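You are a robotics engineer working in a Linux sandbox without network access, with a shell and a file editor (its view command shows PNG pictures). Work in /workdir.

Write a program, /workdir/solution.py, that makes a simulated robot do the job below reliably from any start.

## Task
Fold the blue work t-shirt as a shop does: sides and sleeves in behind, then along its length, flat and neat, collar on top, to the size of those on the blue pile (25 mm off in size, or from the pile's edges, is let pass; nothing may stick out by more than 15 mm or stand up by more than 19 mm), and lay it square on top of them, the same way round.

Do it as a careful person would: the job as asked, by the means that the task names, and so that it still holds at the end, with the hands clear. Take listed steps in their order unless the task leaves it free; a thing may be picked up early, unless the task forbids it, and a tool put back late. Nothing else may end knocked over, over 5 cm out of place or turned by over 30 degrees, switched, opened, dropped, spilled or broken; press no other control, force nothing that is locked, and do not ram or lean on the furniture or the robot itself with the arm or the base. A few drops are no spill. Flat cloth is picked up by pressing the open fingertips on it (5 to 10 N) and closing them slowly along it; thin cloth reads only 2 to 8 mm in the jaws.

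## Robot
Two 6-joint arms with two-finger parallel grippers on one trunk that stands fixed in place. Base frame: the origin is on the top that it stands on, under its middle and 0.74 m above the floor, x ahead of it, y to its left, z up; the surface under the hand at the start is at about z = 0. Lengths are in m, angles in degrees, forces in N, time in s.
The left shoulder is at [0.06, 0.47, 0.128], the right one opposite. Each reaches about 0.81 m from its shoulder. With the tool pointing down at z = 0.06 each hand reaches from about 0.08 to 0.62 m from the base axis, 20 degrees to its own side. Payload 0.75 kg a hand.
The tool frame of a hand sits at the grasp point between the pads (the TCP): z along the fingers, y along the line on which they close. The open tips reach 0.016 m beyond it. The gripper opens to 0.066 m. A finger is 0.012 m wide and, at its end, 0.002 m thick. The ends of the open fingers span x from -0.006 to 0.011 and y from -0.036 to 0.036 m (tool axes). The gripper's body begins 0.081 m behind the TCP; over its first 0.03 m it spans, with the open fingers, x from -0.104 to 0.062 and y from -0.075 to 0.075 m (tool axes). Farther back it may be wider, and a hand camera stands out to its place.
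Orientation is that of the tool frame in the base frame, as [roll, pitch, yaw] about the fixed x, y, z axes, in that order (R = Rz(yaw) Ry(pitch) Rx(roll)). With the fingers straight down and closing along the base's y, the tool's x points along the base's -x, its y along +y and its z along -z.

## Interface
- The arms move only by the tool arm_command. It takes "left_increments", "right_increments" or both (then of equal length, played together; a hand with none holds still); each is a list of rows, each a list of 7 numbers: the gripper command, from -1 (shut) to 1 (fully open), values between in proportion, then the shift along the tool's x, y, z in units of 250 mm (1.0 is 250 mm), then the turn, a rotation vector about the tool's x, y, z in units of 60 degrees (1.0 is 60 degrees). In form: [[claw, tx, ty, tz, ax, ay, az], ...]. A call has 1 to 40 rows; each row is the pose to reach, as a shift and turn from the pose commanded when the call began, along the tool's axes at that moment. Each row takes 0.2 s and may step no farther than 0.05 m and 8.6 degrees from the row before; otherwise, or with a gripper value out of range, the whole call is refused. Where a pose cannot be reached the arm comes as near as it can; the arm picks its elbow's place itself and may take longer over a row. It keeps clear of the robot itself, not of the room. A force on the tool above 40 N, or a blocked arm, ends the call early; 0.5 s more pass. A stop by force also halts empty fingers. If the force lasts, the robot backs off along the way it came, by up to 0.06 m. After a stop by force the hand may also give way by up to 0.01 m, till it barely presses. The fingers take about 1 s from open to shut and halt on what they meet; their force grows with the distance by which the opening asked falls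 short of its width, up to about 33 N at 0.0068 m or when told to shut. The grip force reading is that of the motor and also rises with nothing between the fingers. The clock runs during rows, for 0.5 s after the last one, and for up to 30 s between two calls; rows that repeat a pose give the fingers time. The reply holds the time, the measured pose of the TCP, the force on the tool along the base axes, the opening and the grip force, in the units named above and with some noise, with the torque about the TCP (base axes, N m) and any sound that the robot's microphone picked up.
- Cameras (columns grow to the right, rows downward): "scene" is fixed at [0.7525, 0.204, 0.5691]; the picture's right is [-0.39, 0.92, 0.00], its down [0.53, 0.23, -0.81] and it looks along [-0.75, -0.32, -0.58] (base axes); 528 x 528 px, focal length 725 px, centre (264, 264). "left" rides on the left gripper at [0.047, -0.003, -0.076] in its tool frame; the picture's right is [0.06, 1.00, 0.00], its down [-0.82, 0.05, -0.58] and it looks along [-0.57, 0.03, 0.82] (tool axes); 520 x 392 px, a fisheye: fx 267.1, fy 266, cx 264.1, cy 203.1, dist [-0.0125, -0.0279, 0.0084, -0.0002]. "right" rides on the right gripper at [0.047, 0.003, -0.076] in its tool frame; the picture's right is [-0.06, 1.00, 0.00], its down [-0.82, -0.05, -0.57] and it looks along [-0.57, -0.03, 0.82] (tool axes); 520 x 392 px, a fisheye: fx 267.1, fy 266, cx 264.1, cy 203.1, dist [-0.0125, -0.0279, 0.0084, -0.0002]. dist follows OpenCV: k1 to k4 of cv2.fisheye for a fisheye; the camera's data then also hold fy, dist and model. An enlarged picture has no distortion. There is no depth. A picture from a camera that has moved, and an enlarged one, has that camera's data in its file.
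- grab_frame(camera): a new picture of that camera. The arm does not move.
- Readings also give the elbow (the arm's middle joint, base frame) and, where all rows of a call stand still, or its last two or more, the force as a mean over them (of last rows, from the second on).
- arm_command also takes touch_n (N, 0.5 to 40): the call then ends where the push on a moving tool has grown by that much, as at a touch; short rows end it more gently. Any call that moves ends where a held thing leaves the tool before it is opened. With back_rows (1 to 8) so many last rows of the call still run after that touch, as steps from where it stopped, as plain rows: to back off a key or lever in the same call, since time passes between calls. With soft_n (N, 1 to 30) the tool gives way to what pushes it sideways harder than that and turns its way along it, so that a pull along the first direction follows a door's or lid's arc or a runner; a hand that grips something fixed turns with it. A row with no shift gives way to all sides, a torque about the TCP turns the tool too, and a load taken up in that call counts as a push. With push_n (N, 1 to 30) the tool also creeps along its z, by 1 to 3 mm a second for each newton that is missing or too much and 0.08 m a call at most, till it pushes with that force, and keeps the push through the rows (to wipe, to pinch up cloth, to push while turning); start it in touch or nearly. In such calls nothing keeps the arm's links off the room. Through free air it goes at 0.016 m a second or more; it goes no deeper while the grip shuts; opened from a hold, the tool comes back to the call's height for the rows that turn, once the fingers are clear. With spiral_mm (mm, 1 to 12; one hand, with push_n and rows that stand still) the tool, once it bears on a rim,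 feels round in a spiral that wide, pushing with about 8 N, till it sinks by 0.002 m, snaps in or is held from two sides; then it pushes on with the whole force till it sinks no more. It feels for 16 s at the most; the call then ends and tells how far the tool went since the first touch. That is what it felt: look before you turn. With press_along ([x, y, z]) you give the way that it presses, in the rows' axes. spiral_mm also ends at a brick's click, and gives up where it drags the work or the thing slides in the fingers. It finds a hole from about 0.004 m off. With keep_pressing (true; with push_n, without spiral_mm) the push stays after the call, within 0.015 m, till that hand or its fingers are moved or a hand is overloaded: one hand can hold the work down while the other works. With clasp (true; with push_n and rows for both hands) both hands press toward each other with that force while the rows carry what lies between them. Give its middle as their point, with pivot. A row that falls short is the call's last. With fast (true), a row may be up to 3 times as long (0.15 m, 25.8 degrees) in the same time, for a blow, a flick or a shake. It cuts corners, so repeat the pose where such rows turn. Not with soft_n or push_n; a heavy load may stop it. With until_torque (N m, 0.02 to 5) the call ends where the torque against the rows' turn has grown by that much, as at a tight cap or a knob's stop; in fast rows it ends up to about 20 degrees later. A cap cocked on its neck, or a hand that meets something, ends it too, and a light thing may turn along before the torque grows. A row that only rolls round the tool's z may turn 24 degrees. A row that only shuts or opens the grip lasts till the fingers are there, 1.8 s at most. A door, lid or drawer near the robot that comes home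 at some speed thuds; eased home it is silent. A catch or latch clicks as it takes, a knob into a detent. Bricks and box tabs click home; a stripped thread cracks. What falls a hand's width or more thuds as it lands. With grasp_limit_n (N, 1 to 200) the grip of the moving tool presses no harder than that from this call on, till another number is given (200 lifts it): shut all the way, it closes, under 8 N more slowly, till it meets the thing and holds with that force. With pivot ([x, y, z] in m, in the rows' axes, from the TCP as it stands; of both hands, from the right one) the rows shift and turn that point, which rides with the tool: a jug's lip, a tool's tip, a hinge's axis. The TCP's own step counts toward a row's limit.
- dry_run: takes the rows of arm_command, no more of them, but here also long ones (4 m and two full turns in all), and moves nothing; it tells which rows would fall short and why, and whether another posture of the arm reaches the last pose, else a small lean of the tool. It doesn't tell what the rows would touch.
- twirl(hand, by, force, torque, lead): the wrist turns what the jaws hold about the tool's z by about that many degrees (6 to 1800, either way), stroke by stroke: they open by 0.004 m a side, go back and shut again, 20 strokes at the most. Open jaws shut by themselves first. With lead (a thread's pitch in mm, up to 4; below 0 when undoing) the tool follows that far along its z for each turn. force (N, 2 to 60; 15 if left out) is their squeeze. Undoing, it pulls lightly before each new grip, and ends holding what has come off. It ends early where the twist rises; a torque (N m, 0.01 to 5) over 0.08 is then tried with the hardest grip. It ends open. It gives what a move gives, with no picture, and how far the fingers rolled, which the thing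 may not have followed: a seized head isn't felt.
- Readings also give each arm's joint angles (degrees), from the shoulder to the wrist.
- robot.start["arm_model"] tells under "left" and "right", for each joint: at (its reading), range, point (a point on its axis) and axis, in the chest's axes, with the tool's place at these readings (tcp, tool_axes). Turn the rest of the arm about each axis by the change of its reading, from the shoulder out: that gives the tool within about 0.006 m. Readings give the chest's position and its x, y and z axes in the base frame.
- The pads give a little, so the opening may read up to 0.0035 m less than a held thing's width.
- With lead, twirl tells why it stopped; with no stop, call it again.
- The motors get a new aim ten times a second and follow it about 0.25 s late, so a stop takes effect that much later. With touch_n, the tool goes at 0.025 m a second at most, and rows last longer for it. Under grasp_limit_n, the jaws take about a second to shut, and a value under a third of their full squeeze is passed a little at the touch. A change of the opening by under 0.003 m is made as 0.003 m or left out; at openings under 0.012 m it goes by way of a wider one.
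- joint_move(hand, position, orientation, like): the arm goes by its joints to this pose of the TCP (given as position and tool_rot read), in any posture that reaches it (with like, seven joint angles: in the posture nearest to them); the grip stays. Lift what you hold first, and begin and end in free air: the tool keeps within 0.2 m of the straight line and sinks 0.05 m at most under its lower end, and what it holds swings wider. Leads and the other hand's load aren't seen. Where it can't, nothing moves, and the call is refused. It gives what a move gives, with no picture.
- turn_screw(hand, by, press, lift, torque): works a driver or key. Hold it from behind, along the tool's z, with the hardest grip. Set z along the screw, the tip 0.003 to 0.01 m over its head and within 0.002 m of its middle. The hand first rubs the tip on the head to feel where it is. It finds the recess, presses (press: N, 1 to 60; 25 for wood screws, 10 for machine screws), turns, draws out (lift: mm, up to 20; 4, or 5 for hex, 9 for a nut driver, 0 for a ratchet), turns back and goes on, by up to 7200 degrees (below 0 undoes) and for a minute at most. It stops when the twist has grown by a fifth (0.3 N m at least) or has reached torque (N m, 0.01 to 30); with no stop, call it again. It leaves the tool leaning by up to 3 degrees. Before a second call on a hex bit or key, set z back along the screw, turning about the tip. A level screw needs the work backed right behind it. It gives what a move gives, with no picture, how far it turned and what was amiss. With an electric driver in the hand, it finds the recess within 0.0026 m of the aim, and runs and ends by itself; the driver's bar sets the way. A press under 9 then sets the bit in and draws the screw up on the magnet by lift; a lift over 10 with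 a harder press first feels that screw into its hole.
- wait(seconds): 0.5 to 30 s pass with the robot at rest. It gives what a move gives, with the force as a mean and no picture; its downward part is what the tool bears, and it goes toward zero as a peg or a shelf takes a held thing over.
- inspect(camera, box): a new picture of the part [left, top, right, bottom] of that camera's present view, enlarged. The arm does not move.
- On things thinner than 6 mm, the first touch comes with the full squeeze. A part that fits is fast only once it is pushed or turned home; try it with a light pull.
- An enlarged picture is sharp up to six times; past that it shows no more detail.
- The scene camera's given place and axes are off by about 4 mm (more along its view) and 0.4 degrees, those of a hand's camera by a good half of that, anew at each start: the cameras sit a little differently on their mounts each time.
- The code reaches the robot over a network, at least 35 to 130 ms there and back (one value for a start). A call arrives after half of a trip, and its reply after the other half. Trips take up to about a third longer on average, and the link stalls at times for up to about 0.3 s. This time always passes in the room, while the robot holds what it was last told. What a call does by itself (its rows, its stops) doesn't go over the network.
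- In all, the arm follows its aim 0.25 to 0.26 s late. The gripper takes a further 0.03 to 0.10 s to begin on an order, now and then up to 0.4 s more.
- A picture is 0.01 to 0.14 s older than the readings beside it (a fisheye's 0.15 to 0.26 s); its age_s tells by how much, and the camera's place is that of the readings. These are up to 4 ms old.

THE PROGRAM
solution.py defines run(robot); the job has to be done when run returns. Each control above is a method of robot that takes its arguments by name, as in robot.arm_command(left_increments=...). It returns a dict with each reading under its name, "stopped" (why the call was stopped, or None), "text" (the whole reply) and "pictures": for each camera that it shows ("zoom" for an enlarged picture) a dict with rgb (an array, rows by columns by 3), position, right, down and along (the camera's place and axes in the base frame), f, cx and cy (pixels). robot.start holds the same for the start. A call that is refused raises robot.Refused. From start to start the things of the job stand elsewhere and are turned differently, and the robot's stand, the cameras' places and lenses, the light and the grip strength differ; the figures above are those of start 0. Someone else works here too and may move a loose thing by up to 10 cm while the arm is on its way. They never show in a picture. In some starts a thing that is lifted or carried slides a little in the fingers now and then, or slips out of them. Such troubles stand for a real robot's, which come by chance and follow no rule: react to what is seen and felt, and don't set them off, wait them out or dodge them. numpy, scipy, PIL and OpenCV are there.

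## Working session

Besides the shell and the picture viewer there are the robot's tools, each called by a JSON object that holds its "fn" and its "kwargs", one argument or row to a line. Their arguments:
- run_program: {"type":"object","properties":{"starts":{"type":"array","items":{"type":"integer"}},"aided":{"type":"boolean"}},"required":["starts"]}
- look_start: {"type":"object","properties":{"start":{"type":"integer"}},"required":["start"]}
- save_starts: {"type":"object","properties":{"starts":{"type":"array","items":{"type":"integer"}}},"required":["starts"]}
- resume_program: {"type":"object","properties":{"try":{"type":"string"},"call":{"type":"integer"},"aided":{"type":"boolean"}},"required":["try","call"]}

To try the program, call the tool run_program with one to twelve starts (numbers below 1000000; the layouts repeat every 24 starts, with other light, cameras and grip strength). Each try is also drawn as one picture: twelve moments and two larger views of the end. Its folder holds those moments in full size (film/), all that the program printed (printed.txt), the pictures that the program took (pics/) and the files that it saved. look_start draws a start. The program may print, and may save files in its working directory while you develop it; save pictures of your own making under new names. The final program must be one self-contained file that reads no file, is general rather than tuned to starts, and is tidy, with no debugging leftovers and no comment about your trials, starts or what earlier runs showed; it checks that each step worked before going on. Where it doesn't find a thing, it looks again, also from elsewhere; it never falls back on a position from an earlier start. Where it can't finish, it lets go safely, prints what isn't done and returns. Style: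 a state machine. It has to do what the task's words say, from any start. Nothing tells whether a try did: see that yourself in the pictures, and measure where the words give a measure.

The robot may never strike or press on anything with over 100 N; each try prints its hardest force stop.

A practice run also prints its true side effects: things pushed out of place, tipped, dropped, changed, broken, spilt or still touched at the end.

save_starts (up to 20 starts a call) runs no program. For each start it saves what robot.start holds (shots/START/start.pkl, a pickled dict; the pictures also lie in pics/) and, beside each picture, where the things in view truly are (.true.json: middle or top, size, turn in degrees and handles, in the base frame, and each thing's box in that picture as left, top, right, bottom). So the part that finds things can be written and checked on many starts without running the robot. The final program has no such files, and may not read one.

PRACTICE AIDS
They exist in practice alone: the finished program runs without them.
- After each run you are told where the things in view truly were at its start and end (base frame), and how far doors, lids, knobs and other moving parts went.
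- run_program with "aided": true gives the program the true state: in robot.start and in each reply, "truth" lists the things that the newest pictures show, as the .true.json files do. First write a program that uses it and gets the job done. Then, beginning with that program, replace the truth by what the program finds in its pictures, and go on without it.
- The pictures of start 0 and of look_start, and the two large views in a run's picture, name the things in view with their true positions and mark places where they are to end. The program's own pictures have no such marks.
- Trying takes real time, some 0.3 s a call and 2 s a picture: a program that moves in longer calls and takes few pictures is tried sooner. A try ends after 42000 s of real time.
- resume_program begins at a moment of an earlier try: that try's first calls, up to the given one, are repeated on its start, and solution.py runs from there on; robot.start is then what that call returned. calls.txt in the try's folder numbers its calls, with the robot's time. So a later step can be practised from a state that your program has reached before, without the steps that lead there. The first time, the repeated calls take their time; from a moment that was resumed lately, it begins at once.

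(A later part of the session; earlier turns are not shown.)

View /workdir/viz/s.png

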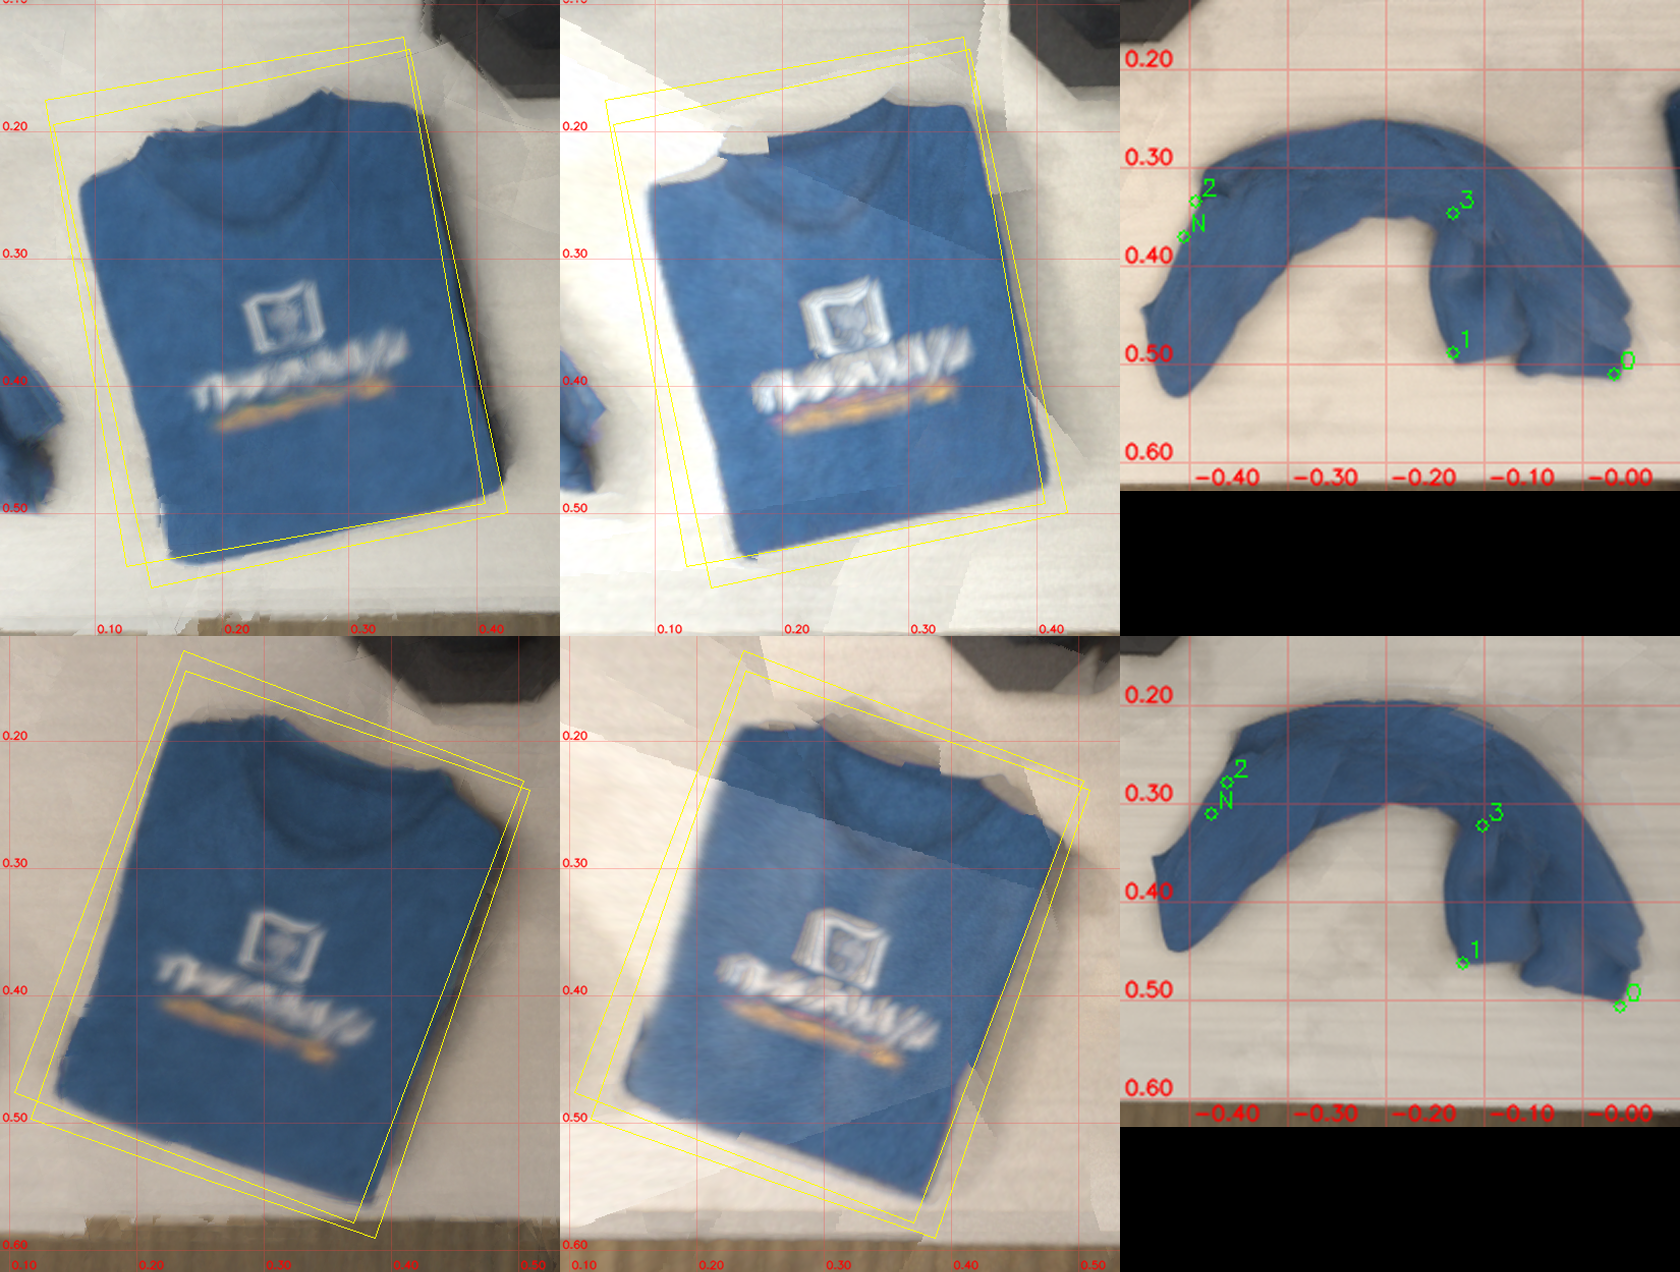

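```bash
cd /workdir && ls && wc -l dev/*.py && cat dev/core.py
```

```text
dev
pics
runs
shots
solution.py
start0
viz
   90 dev/ba.py
   46 dev/cam.py
  289 dev/core.py
   63 dev/exp015.py
   36 dev/fake.py
   37 dev/fit.py
   15 dev/fit2.py
   47 dev/kin.py
   13 dev/lay.py
  104 dev/lib.py
  108 dev/lib2.py
   11 dev/mo.py
    5 dev/msheet.py
   11 dev/osheet.py
   18 dev/overview.py
   23 dev/sheet.py
   12 dev/t1.py
   18 dev/t2.py
   18 dev/t3.py
   10 dev/views.py
  974 total
import cv2
import numpy as np
from scipy.optimize import least_squares
from scipy.spatial.transform import Rotation

LEFT, RIGHT = "left", "right"
HANDS = (LEFT, RIGHT)


# ---------------------------------------------------------------- geometry

def rot_y(degrees):
    c, s = np.cos(np.radians(degrees)), np.sin(np.radians(degrees))
    return np.array([[c, 0, s], [0, 1, 0], [-s, 0, c]])


def rot_z(degrees):
    c, s = np.cos(np.radians(degrees)), np.sin(np.radians(degrees))
    return np.array([[c, -s, 0], [s, c, 0], [0, 0, 1]])


def heading(vector):
    return np.degrees(np.arctan2(vector[1], vector[0]))


def direction(degrees):
    return np.array([np.cos(np.radians(degrees)), np.sin(np.radians(degrees))])


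def wrap(degrees):
    return (degrees + 180) % 360 - 180


def norm(vector):
    return float(np.linalg.norm(vector))


def unit(vector):
    return np.asarray(vector, float) / norm(vector)


def at(xy, z):
    return np.array([xy[0], xy[1], z], float)


def tool(yaw, tilt=0.0, toward=0.0):
    """Fingers down, camera facing `yaw`, then leaned so that the tips point to `toward`."""
    return rot_z(toward) @ rot_y(-tilt) @ rot_z(yaw - toward) @ np.diag([-1.0, 1.0, -1.0])


class Arm:
    """Kinematics of one arm, with the errors of its joint readings and camera mount."""

    UPPER, FORE, HAND = np.hypot(0.3, 0.06), 0.3, 0.2
    CRANK = np.degrees(np.arctan2(0.06, 0.3))
    LOWEST = np.array([-175, -60, CRANK + 10, -175, 12, -175])
    HIGHEST = np.array([175, 70, 178, 175, 126, 175])

    def __init__(self, name, start):
        self.name = name
        self.sign = 1 if name == RIGHT else -1
        self.shoulder = np.add(start["chest position"], start["arm_model"][name]["point"][1])
        self.offsets = np.zeros(6)
        self.mount = np.zeros(6)

    def joints(self, reading):
        return np.array(reading[self.name + "_joint angles"])[[0, 1, 3, 4, 5, 6]]

    def forward(self, q):
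        base = rot_z(self.sign * q[0])
        fore = base @ rot_y(q[1] + q[2])
        axes = fore @ rot_z(self.sign * q[3]) @ rot_y(q[4]) @ rot_z(self.sign * q[5])
        elbow = self.shoulder + (base @ rot_y(q[1] + self.CRANK))[:, 2] * self.UPPER
        return elbow + fore[:, 2] * self.FORE + axes[:, 2] * self.HAND, axes

    def inverse(self, place, axes):
        """Joint angles for a pose; the arm is stretched toward one that is out of reach."""
        wrist = place - axes[:, 2] * self.HAND - self.shoulder
        cosine = (wrist @ wrist - self.UPPER ** 2 - self.FORE ** 2) / (2 * self.UPPER * self.FORE)
        bend = np.arccos(np.clip(cosine, -1, 1))
        pitch = np.degrees(np.arctan2(norm(wrist[:2]), wrist[2])
                           - np.arctan2(self.FORE * np.sin(bend), self.UPPER + self.FORE * np.cos(bend)))
        rest = (rot_z(heading(wrist)) @ rot_y(pitch + np.degrees(bend))).T @ axes
        return np.array([self.sign * heading(wrist), pitch - self.CRANK, np.degrees(bend) + self.CRANK,
                         self.sign * heading(rest[:, 2]), np.degrees(np.arccos(np.clip(rest[2, 2], -1, 1))),
                         self.sign * heading([-rest[2, 0], rest[2, 1]])])

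    def room(self, place, axes):
        """Degrees left to the nearest joint limit; below zero the pose is out of reach."""
        q = self.inverse(place, axes) - self.offsets
        return min((q - self.LOWEST).min(), (self.HIGHEST - q).min())

    def motor_pose(self, place, axes):
        """The pose that the motors read when the tool truly has the given one."""
        return self.forward(self.inverse(place, axes) - self.offsets)

    def corrected(self, q, place, axes):
        """The true pose of something that rides on the tool and is read at the given pose."""
        read_place, read_axes = self.forward(q)
        true_place, true_axes = self.forward(q + self.offsets)
        turn = true_axes @ read_axes.T
        return true_place + turn @ (place - read_place), turn @ axes

    def radius(self, xy):
        return norm(np.asarray(xy)[:2] - self.shoulder[:2])

    def azimuth(self, xy):
        return heading(np.asarray(xy)[:2] - self.shoulder[:2])

    def leaning(self, place, yaw=None, toward=None, least=0):
        """The most upright tool that reaches a place with room to spare."""
        outward = self.azimuth(place)
        options = [tool(outward if yaw is None else yaw, tilt, outward if toward is None else toward)
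                   for tilt in range(least, 92, 2)]
        return max(options, key=lambda axes: min(self.room(place, axes), 6))


# ------------------------------------------------------------------ vision

class Grid:
    """A raster over the table: rows run along x, columns along y."""

    def __init__(self, x_range, y_range, cell):
        self.origin, self.cell = np.array([x_range[0], y_range[0]]), cell
        self.xy = np.stack(np.meshgrid(np.arange(*x_range, cell), np.arange(*y_range, cell), indexing="ij"), -1)

    def to_world(self, pixels):
        return self.origin + np.asarray(pixels, float)[..., ::-1] * self.cell

    def sample(self, image, xy):
        index = np.rint((np.asarray(xy) - self.origin) / self.cell).astype(int)
        index = np.clip(index, 0, np.array(image.shape[:2]) - 1)
        return image[index[..., 0], index[..., 1]]


def disc(radius):
    return cv2.getStructuringElement(cv2.MORPH_ELLIPSE, (2 * radius + 1, 2 * radius + 1))


def grow(mask, radius):
    return cv2.dilate(mask.astype(np.uint8), disc(radius)) > 0


def shrink(mask, radius):
    return cv2.erode(mask.astype(np.uint8), disc(radius)) > 0


class View:
    """A picture of a hand camera, placed by the calibrated arm."""

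    FIELD = 262

    def __init__(self, arm, picture, reading):
        self.arm, self.q = arm, arm.joints(reading)
        self.rgb = np.asarray(picture["rgb"])
        self.read_place = np.array(picture["position"], float)
        self.read_axes = np.array([picture["right"], picture["down"], picture["along"]], float).T
        self.focal = np.array([picture["f"], picture["fy"]])
        self.centre = np.array([picture["cx"], picture["cy"]]) - 0.5
        self.dist = np.array(picture["dist"])
        self.clear = self._clear_of_fingers(reading[arm.name + "_gripper_width"])

    def _clear_of_fingers(self, opening):
        rows, columns = np.mgrid[:self.rgb.shape[0], :self.rgb.shape[1]]
        u, v = columns - self.centre[0], rows - self.centre[1]
        side = np.abs(u - (0.06 * v + 2) * self.arm.sign * 0.5)
        tip = 1250 * opening
        fingers = (side > tip - 16 + 0.15 * (v + 55)) & (v > -66 + 0.3 * np.clip(side - tip, 0, 130))
        return (np.hypot(u, v) < self.FIELD) & ~fingers

    def pose(self):
        mount = self.arm.mount
        return self.arm.corrected(self.q, self.read_place + self.read_axes @ mount[3:],
                                  self.read_axes @ Rotation.from_rotvec(mount[:3]).as_matrix())

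    def _spread(self, angle):
        return np.polyval(np.r_[self.dist[::-1], 1], angle ** 2)

    def project(self, xy, z):
        place, axes = self.pose()
        seen = (xy - place[:2]) @ axes[:2] + (z - place[2]) * axes[2]
        across = np.hypot(seen[..., 0], seen[..., 1]) + 1e-9
        angle = np.minimum(np.arctan2(across, seen[..., 2]), 1.3)
        return self.centre + self.focal * seen[..., :2] * (angle * self._spread(angle) / across)[..., None]

    def rays(self, pixels):
        """Unit rays in the camera's own axes."""
        flat = (pixels - self.centre) / self.focal
        radius = angle = np.linalg.norm(flat, axis=-1) + 1e-9
        for _ in range(8):
            angle = radius / self._spread(angle)
        return np.column_stack([flat * (np.sin(angle) / radius)[:, None], np.cos(angle)])

    def from_above(self, grid, z):
        """The picture laid onto the plane at height z, and where it is valid."""
        pixels = self.project(grid.xy, z).astype(np.float32)
        valid = cv2.remap(self.clear.astype(np.uint8), pixels, None, cv2.INTER_NEAREST) > 0
        return cv2.remap(self.rgb, pixels, None, cv2.INTER_LINEAR), valid


def blueness(rgb):
    rgb = rgb.astype(np.float32)
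    return (rgb[..., 2] - rgb[..., 0]) / (rgb[..., 2] + rgb[..., 0] + 20)


class Calibration:
    """Finds the arms' joint errors from features that several views of the table share."""

    GRID = Grid((-0.08, 0.64), (-0.8, 0.8), 0.0015)
    PLANE = 0.015
    SPREAD = np.tile(np.r_[1.5, 0.5, 0.5, 3, 3, 3, [0.004] * 3, [0.002] * 3], 2)

    def __init__(self, arms, views):
        self.arms, self.views = arms, views

    def solve(self):
        """Sets the errors in the arms; returns the fewest good matches that an arm has."""
        errors = np.concatenate([np.r_[arm.offsets, arm.mount] for arm in self.arms]) / self.SPREAD
        for gate, scales in ((0.12, (0.02, 0.005, 0.002)), (0.02, (0.002, 0.001))):
            self._match(gate)
            if len(self.bare) < 20:
                return 0
            for scale in scales:
                errors = least_squares(self._residuals, errors, args=(scale,), max_nfev=12).x
            self._apply(errors)
        good = np.abs(self._misses()[0]) < 0.002
        owner = np.array([view.arm.name for view in self.views])[self.pairs]
        return min(int((good & (owner == arm.name).any(1)).sum()) for arm in self.arms)

    def _apply(self, errors):
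        for arm, own in zip(self.arms, (errors * self.SPREAD).reshape(2, 12)):
            arm.offsets, arm.mount = own[:6], own[6:]

    def _features(self, view):
        rgb, valid = view.from_above(self.GRID, self.PLANE)
        grey = np.log(cv2.cvtColor(rgb, cv2.COLOR_RGB2GRAY).astype(np.float32) + 12) * valid
        mean = cv2.blur(grey, (61, 61)) / (cv2.blur(valid.astype(np.float32), (61, 61)) + 1e-3)
        image = (128 + 127 * np.tanh(3 * (grey - mean) * valid)).astype(np.uint8)
        sift = cv2.SIFT_create(2500, contrastThreshold=0.006)
        found = {point.pt: point for point in sift.detect(image, shrink(valid, 6).astype(np.uint8))
                 if point.size > 3}
        for point in found.values():
            point.angle = 0
        points, descriptors = sift.compute(image, list(found.values()))
        if not points:
            return None
        xy = self.GRID.to_world([point.pt for point in points])
        bare = self.GRID.sample(~grow(valid & (blueness(rgb) > 0.15), 16), xy)
        return xy, view.rays(view.project(xy, self.PLANE)), descriptors, bare

    def _match(self, gate):
        features = [self._features(view) for view in self.views]
        usable = [i for i, found in enumerate(features) if found is not None]
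        pairs, rays, bare = [], [], []
        for i, j in ((i, j) for i in usable for j in usable if j < i):
            (xy_a, rays_a, text_a, bare_a), (xy_b, rays_b, text_b, bare_b) = features[i], features[j]
            cost = (text_a ** 2).sum(1)[:, None] + (text_b ** 2).sum(1) - 2 * text_a @ text_b.T
            cost[np.hypot(xy_a[:, :1] - xy_b[:, 0], xy_a[:, 1:] - xy_b[:, 1]) > gate] = 1e6
            a, b = np.arange(len(cost)), cost.argmin(1)
            best, mutual = cost[a, b], cost.argmin(0)[b] == a
            cost[a, b] = 1e6
            keep = mutual & (best < 0.64 * cost.min(1)) & (best < 230 ** 2)
            a, b = a[keep], b[keep]
            if gate > 0.05 and len(a) >= 10:
                keep = cv2.estimateAffine2D(xy_a[a] * 1000, xy_b[b] * 1000, ransacReprojThreshold=10)[1]
                a, b = a[keep.ravel() > 0], b[keep.ravel() > 0]
            if len(a) >= 10:
                pairs += [(i, j)] * len(a)
                rays += zip(rays_a[a], rays_b[b])
                bare += list(bare_a[a] & bare_b[b])
        self.pairs, self.rays, self.bare = np.array(pairs), np.array(rays), np.array(bare)

    def _misses(self):
        """By what angle each pair of rays misses, and how far off the table's plane they meet."""
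        places, axes = (np.array(part)[self.pairs] for part in zip(*(view.pose() for view in self.views)))
        rays = np.einsum("nkij,nkj->nki", axes, self.rays)
        lengths = -places[..., 2] / rays[..., 2]
        base = places[:, 1] - places[:, 0]
        normal = np.cross(base, rays[:, 0] + rays[:, 1])
        normal /= np.linalg.norm(normal, axis=1, keepdims=True)
        apart = (places + rays * lengths[..., None])[..., :2]
        along = np.cross(normal, [0, 0, 1])[:, :2]
        return (((rays[:, 0] - rays[:, 1]) * normal).sum(1),
                ((apart[:, 0] - apart[:, 1]) * along).sum(1) * (-rays[..., 2] / lengths).min(1) * self.bare)

    def _residuals(self, errors, scale):
        self._apply(errors)
        misses = np.concatenate(self._misses()) / scale
        return np.r_[0.4 * np.sign(misses) * np.sqrt(np.log1p(misses ** 2)), errors]
```

```bash
cd /workdir && cat dev/lib2.py && cat dev/exp015.py
```

```text
import numpy as np, time, cv2, os, pickle
from scipy.spatial.transform import Rotation as Rot
from kin import *
np.set_printoptions(precision=3,suppress=True,linewidth=200)
HANDS=('left','right')
def log(*a):
    with open('log.txt','a') as f: print(*a,file=f)
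class Bot:
    def __init__(s,robot,cmd=None):
        s.robot=robot; s.r=robot.start; s.n=0; s.t0=time.time(); s.hist=[]; s.k=0
        s.grip={h:(-1 if s.r[h+'_gripper_force']>3 else min(1,s.r[h+'_gripper_width']/.033-1)) for h in HANDS}
        s.cmd=cmd or {h:(s.pos(h),s.rot(h)) for h in HANDS}
        s.truth={}
        s.note(s.r)
    def note(s,r):
        for t in r.get('truth') or []:
            s.truth['shirt' if 'neck' in t else ('top' if t['centre'][2]>.02 else 'low') if 'folded' in t['name'] else t['name']]=t
    def pos(s,h): return np.array(s.r[h+'_position'])
    def rot(s,h): return Rot.from_euler('xyz',s.r[h+'_tool_rot'],degrees=True).as_matrix()
    def force(s,h): return np.array(s.r[h+'_wrist_force'])
    def width(s,h): return s.r[h+'_gripper_width']
    def call(s,name,**k):
        r=getattr(s.robot,name)(**k); s.n+=1
        if 'left_position' in r: s.r=r
        s.note(r)
        if r.get('stopped'): log('  stopped:',r['stopped'])
        if name=='arm_command':
            s.hist.append(dict(n=s.n,cmd=dict(s.cmd),read={k:v for k,v in r.items() if k not in('pictures','truth')})); pickle.dump(s.hist,open('hist.pkl','wb'))
        return r
    def say(s,tag=''):
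        log(f"[{s.n} t={s.r['time_s']} real={time.time()-s.t0:.0f}] {tag}",*[f"{h[0].upper()} {s.pos(h)} d{((s.pos(h)-s.cmd[h][0])*1000).round().astype(int)} F{s.force(h).round().astype(int)} w{s.r[h+'_gripper_width']}" for h in HANDS])
    def play(s,paths,**k):
        n=len(next(iter(paths.values())))
        for i in range(0,n,40):
            a={}
            for h,P in paths.items():
                p0,R0=s.cmd[h]
                a[h+'_increments']=[[float(np.clip(g,-1,1)),*(R0.T@(p-p0)/.25).tolist(),*(Rot.from_matrix(R0.T@R).as_rotvec(degrees=True)/60).tolist()] for p,R,g in P[i:i+40]]
                s.cmd[h]=P[i:i+40][-1][:2]; s.grip[h]=P[i:i+40][-1][2]
            r=s.call('arm_command',**a,**k)
            if r.get('stopped'):
                for h in paths: s.cmd[h]=(s.pos(h),s.rot(h))
                break
        return r
    def path(s,way,step=.04,turn=8,hold=0):
        hands=sorted({h for w in way for h in w if h in HANDS})
        cur={h:(*s.cmd[h],s.grip[h]) for h in hands}; out={h:[] for h in hands}
        for w in way:
            nxt={}
            for h in hands:
                t=tuple(w.get(h,()))+(None,)*3
                nxt[h]=tuple(cur[h][i] if t[i] is None else (np.array(t[i],float) if i<2 else t[i]) for i in range(3))
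            n=1
            for h in hands:
                n=max(n,np.linalg.norm(nxt[h][0]-cur[h][0])/w.get('step',step),np.degrees(Rot.from_matrix(cur[h][1].T@nxt[h][1]).magnitude())/turn)
            n=int(np.ceil(n))
            for h in hands:
                rv=Rot.from_matrix(cur[h][1].T@nxt[h][1]).as_rotvec()
                for i in range(1,n+1):
                    out[h].append((cur[h][0]+(nxt[h][0]-cur[h][0])*i/n,cur[h][1]@Rot.from_rotvec(rv*i/n).as_matrix(),nxt[h][2]))
            cur=nxt
        for h in hands: out[h]+=[out[h][-1]]*hold
        return out
    def go(s,*way,step=.049,turn=8.5,hold=0,**k):
        P=s.path(way,step,turn,hold)
        for h in P:
            m=[margin(h,p,R) for p,R,g in P[h]]
            if min(m)<0: i=int(np.argmin(m)); log('  !! margin',h,round(min(m),1),P[h][i][0],ik(h,*P[h][i][:2]))
        return s.play(P,**k)
    def shot(s,cam,box=None,name=None):
        r=s.call('grab_frame',camera=cam) if box is None else s.call('inspect',camera=cam,box=[int(b) for b in box])
        p=dict(next(iter(r['pictures'].values()))); p['cam']=cam; p['read']={k:v for k,v in s.r.items() if k not in('pictures','text')}; p['truth']=r.get('truth'); p['cmd']=dict(s.cmd); p['n']=s.n
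        s.k+=1; pickle.dump(p,open(f'p{s.k:02d}_{name or ""}_{cam}.pkl','wb'))
        return p
def START(): return int(os.getcwd().split('start')[-1].split('_')[0])
def lean(h,p,yaw=None,extra=5,least=0,toward=None):
    az=azim(h,p)
    for t in range(least,100,2):
        R=tool(az if yaw is None else yaw,t,az if toward is None else toward)
        if margin(h,p,R)>extra: return R
    log('  !! unreachable',h,p); return R
def tipz(R,w=.066):
    c=np.array([[x,y,.016] for x in(-.006,.011) for y in(-w/2-.003,w/2+.003)])@R.T
    return -c[:,2].min()
def claw(w): return min(1,w/.033-1)
def radius(h,p): return np.linalg.norm(np.array(p)[:2]-shoulder(h)[:2])
def pinch(b,T,press=7,z0=0.0,high=.08,top=.03,w=.055,name=None):
    """T: hand -> (xy of the finger tips,R)"""
    T={h:(np.array(p)-(R@[.002,0,.016])[:2],R) for h,(p,R) in T.items()}
    b.go({h:([*p,z0+high+tipz(R,w)],R,claw(w)) for h,(p,R) in T.items()},{h:([*p,z0+top+tipz(R,w)],R) for h,(p,R) in T.items()})
    b.say('above')
    if name:
        for h in T: b.shot(h,name=name)
    g={}
    for h,(p,R) in T.items():
        k=min(3.4,.35/radius(h,p)**2)
        g[h]=(np.array([*p,z0+.002+tipz(R,w)-press/k/1000])-(b.pos(h)-b.cmd[h][0]),R)
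    b.go(g,step=.02); b.say('pressed')
    b.go({h:(None,None,-1) for h in T}); b.say('shut')
def sim2(b,pt,ref=((.507,.038),(.277,-.361))):
    t=b.robot.start['truth'][0]['own_corners']
    a0,a2=complex(*ref[0]),complex(*ref[1]); b0,b2=complex(*t[0][:2]),complex(*t[2][:2])
    z=b0+(complex(*pt)-a0)*(b2-b0)/(a2-a0); return np.array([z.real,z.imag])
def tell(b):
    t=b.truth['shirt']; log('   truth',t['own_corners'],'N',t['neck'],'open',t['lies_open'],'top',t['top_z'])
def unit(v): v=np.array(v,float); return v/np.linalg.norm(v)
def ang(v): return np.degrees(np.arctan2(v[1],v[0]))
def dirv(a): return np.array([np.cos(np.radians(a)),np.sin(np.radians(a))])
import sys; sys.path.insert(0,'/workdir/dev')
from lib2 import *
#      over, rev height, end lean, pinch w, hang3
V={64:(.012,.29,20,.05,'along'),112:(.004,.29,0,.04,'along'),136:(.02,.29,20,.04,'along'),58:(.012,.29,0,.05,'across'),43:(.012,.29,20,.03,'along'),5:(.012,.29,20,.05,'across'),
   218:(.012,.29,20,.05,'across'),171:(.004,.29,0,.04,'across'),179:(.02,.29,20,.04,'across'),74:(.012,.29,0,.03,'across')}
def W(l,r,yl=None,yr=None,**k): return {'left':(l,lean('left',l,yl)),'right':(r,lean('right',r,yr)),**k}
def run(robot):
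    b=Bot(robot); over,rev,el,pw,kind=V[START()]
    def see(n,cams=('scene',)):
        for c in cams: b.shot(c,name=n)
        b.say(n); tell(b)
    ALL=('scene','left','right')
    S=sim2(b,(.445,-.407)); H=sim2(b,(.447,-.105)); a=ang(H-S)-ang((.002,.302))
    if radius('left',H)>.68:
        R=lean('right',[*H,.15])
        b.go({'left':([.2,.25,.25],lean('left',[.2,.25,.25])),'right':([*H,.15],R)})
        pinch(b,{'right':(H,R)},name='H1')
        u=unit(shoulder('left')[:2]-H); Q=H+u*.27; R2=lean('right',[*Q,.1])
        b.go({'right':([*(H+u*.05),.13],R)},{'right':([*(H+u*.2),.12],R2)},{'right':([*Q,.035],R2)})
        b.go({'right':(None,None,.3)})
        b.go({'right':([*(Q-u*.05),.14],R2)},{'right':([*S,.15],tool(a-10))}); see('put')
        H=np.array(b.truth['shirt']['own_corners'][1][:2])-u*.018
    b.go({'left':([*H,.15],lean('left',[*H,.15])),'right':([*S,.15],tool(a-10))}); see('near',ALL)
    pinch(b,{'left':(H,lean('left',[*H,.13])),'right':(S,tool(a-10))},name='SH')
    yl=.03; D=.605
    b.go(W([.40,(H[1]+yl)/2,.25],[.43,(S[1]+yl-D+.06)/2,.25]),W([.42,yl,.54],[.45,yl-D,.54])); see('up')
    b.go(W([.52,yl,.48],[.52,yl-D,.48]),W([.40,yl,.33],[.42,yl-D,.33]),W([.17,yl,.08],[.21,yl-D,.06]),step=.04)
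    b.go({h:(None,None,.4) for h in HANDS})
    b.go(W([.17,.05,.16],[.21,-.6,.16]),W([.25,.0,.3],[.28,-.5,.3],-30,0)); see('laid',ALL)
    t=b.truth['shirt']; H2=np.array(t['own_corners'][0][:2]); N=np.array(t['neck'][:2])
    th=ang(H2-N)+np.degrees(np.arctan2(.245,.655)); u=dirv(th); v=dirv(th-90)
    PS=N+v*.143+u*.024; PH=H2-v*.107-u*.015; log('PS',PS,'PH',PH,'th',th)
    pinch(b,{'left':(PH,lean('left',[*PH,.1],th-180,toward=th-180)),'right':(PS,lean('right',[*PS,.1],th,toward=th))},w=pw,name='side')
    D=np.linalg.norm(b.pos('left')[:2]-b.pos('right')[:2])+over
    yl=.19 if kind=='along' else .03
    x1=.19
    X=lambda x,z,**k:W([x,yl,z],[x,yl-D,z],-90,90,**k)
    m=(PH+PS)/2; u=unit(PH-PS)
    b.go(W([*(m+u*D/2),.12],[*(m-u*D/2),.12],-90,90),X(.37,.51)); see('hang2')
    b.go(X(.37,.48),X(x1,rev),step=.03); see('flap1')
    E=lambda x,z,t:{'left':([x,yl,z],lean('left',[x,yl,z],-90) if kind!='along' else tool(-90,t,180)),'right':([x,yl-D,z],tool(90,t,180))}
    b.go(E(x1+.15,.16,el/2),E(x1+.286,.025,el),step=.03); see('down')
    b.go({h:(None,None,.0) for h in HANDS})
    b.go(E(x1+.296,.12,el),W([.25,.0,.3],[.28,-.45,.3],-30,0)); see('strip',ALL)
    yf=yl+.015-.308
    A=np.array([x1+.02,yf]); B=np.array([x1+.266,yf])
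    if kind=='along':
        T={'left':(A,lean('left',[*A,.09],0,toward=0)),'right':(B,lean('right',[*B,.06],0,toward=0))}; w=.05
    else:
        A[0]-=.01; B[0]+=.01
        T={'left':(A,lean('left',[*A,.10],-90,toward=-90)),'right':(B,lean('right',[*B,.06],90,toward=90))}; w=.055
    b.go({h:([p[0],p[1]+(.04 if h=='left' else 0),.13],R) for h,(p,R) in T.items()})
    pinch(b,T,w=w,z0=.004,name='fold',high=.045)
    D=np.linalg.norm(b.pos('left')[:2]-b.pos('right')[:2])+.004
    def Y(c,th,z):
        l=[*(np.array(c)+dirv(th)*D/2),z]; r=[*(np.array(c)-dirv(th)*D/2),z]
        return W(l,r,*((th-180,th-180) if kind=='along' else (th-270,th-90)))
    m=(A+B)/2; yc=-.06
    b.go(Y(m+[0,.02],180,.12),Y(m+[-.03,.1],165,.3),Y([.25,yc],120,.41),Y([.18,yc],90,.41)); see('hang3')
    b.go(Y([.15,yc],90,.37),Y([.33,yc],90,.2),Y([.50,yc],90,.035),step=.03); see('down3')
    b.go({h:(None,None,.0) for h in HANDS})
    b.go(Y([.5,yc],90,.14),W([.25,.15,.3],[.25,-.3,.3],-30,30)); see('end',ALL)
    print('done',b.r['time_s'])
```

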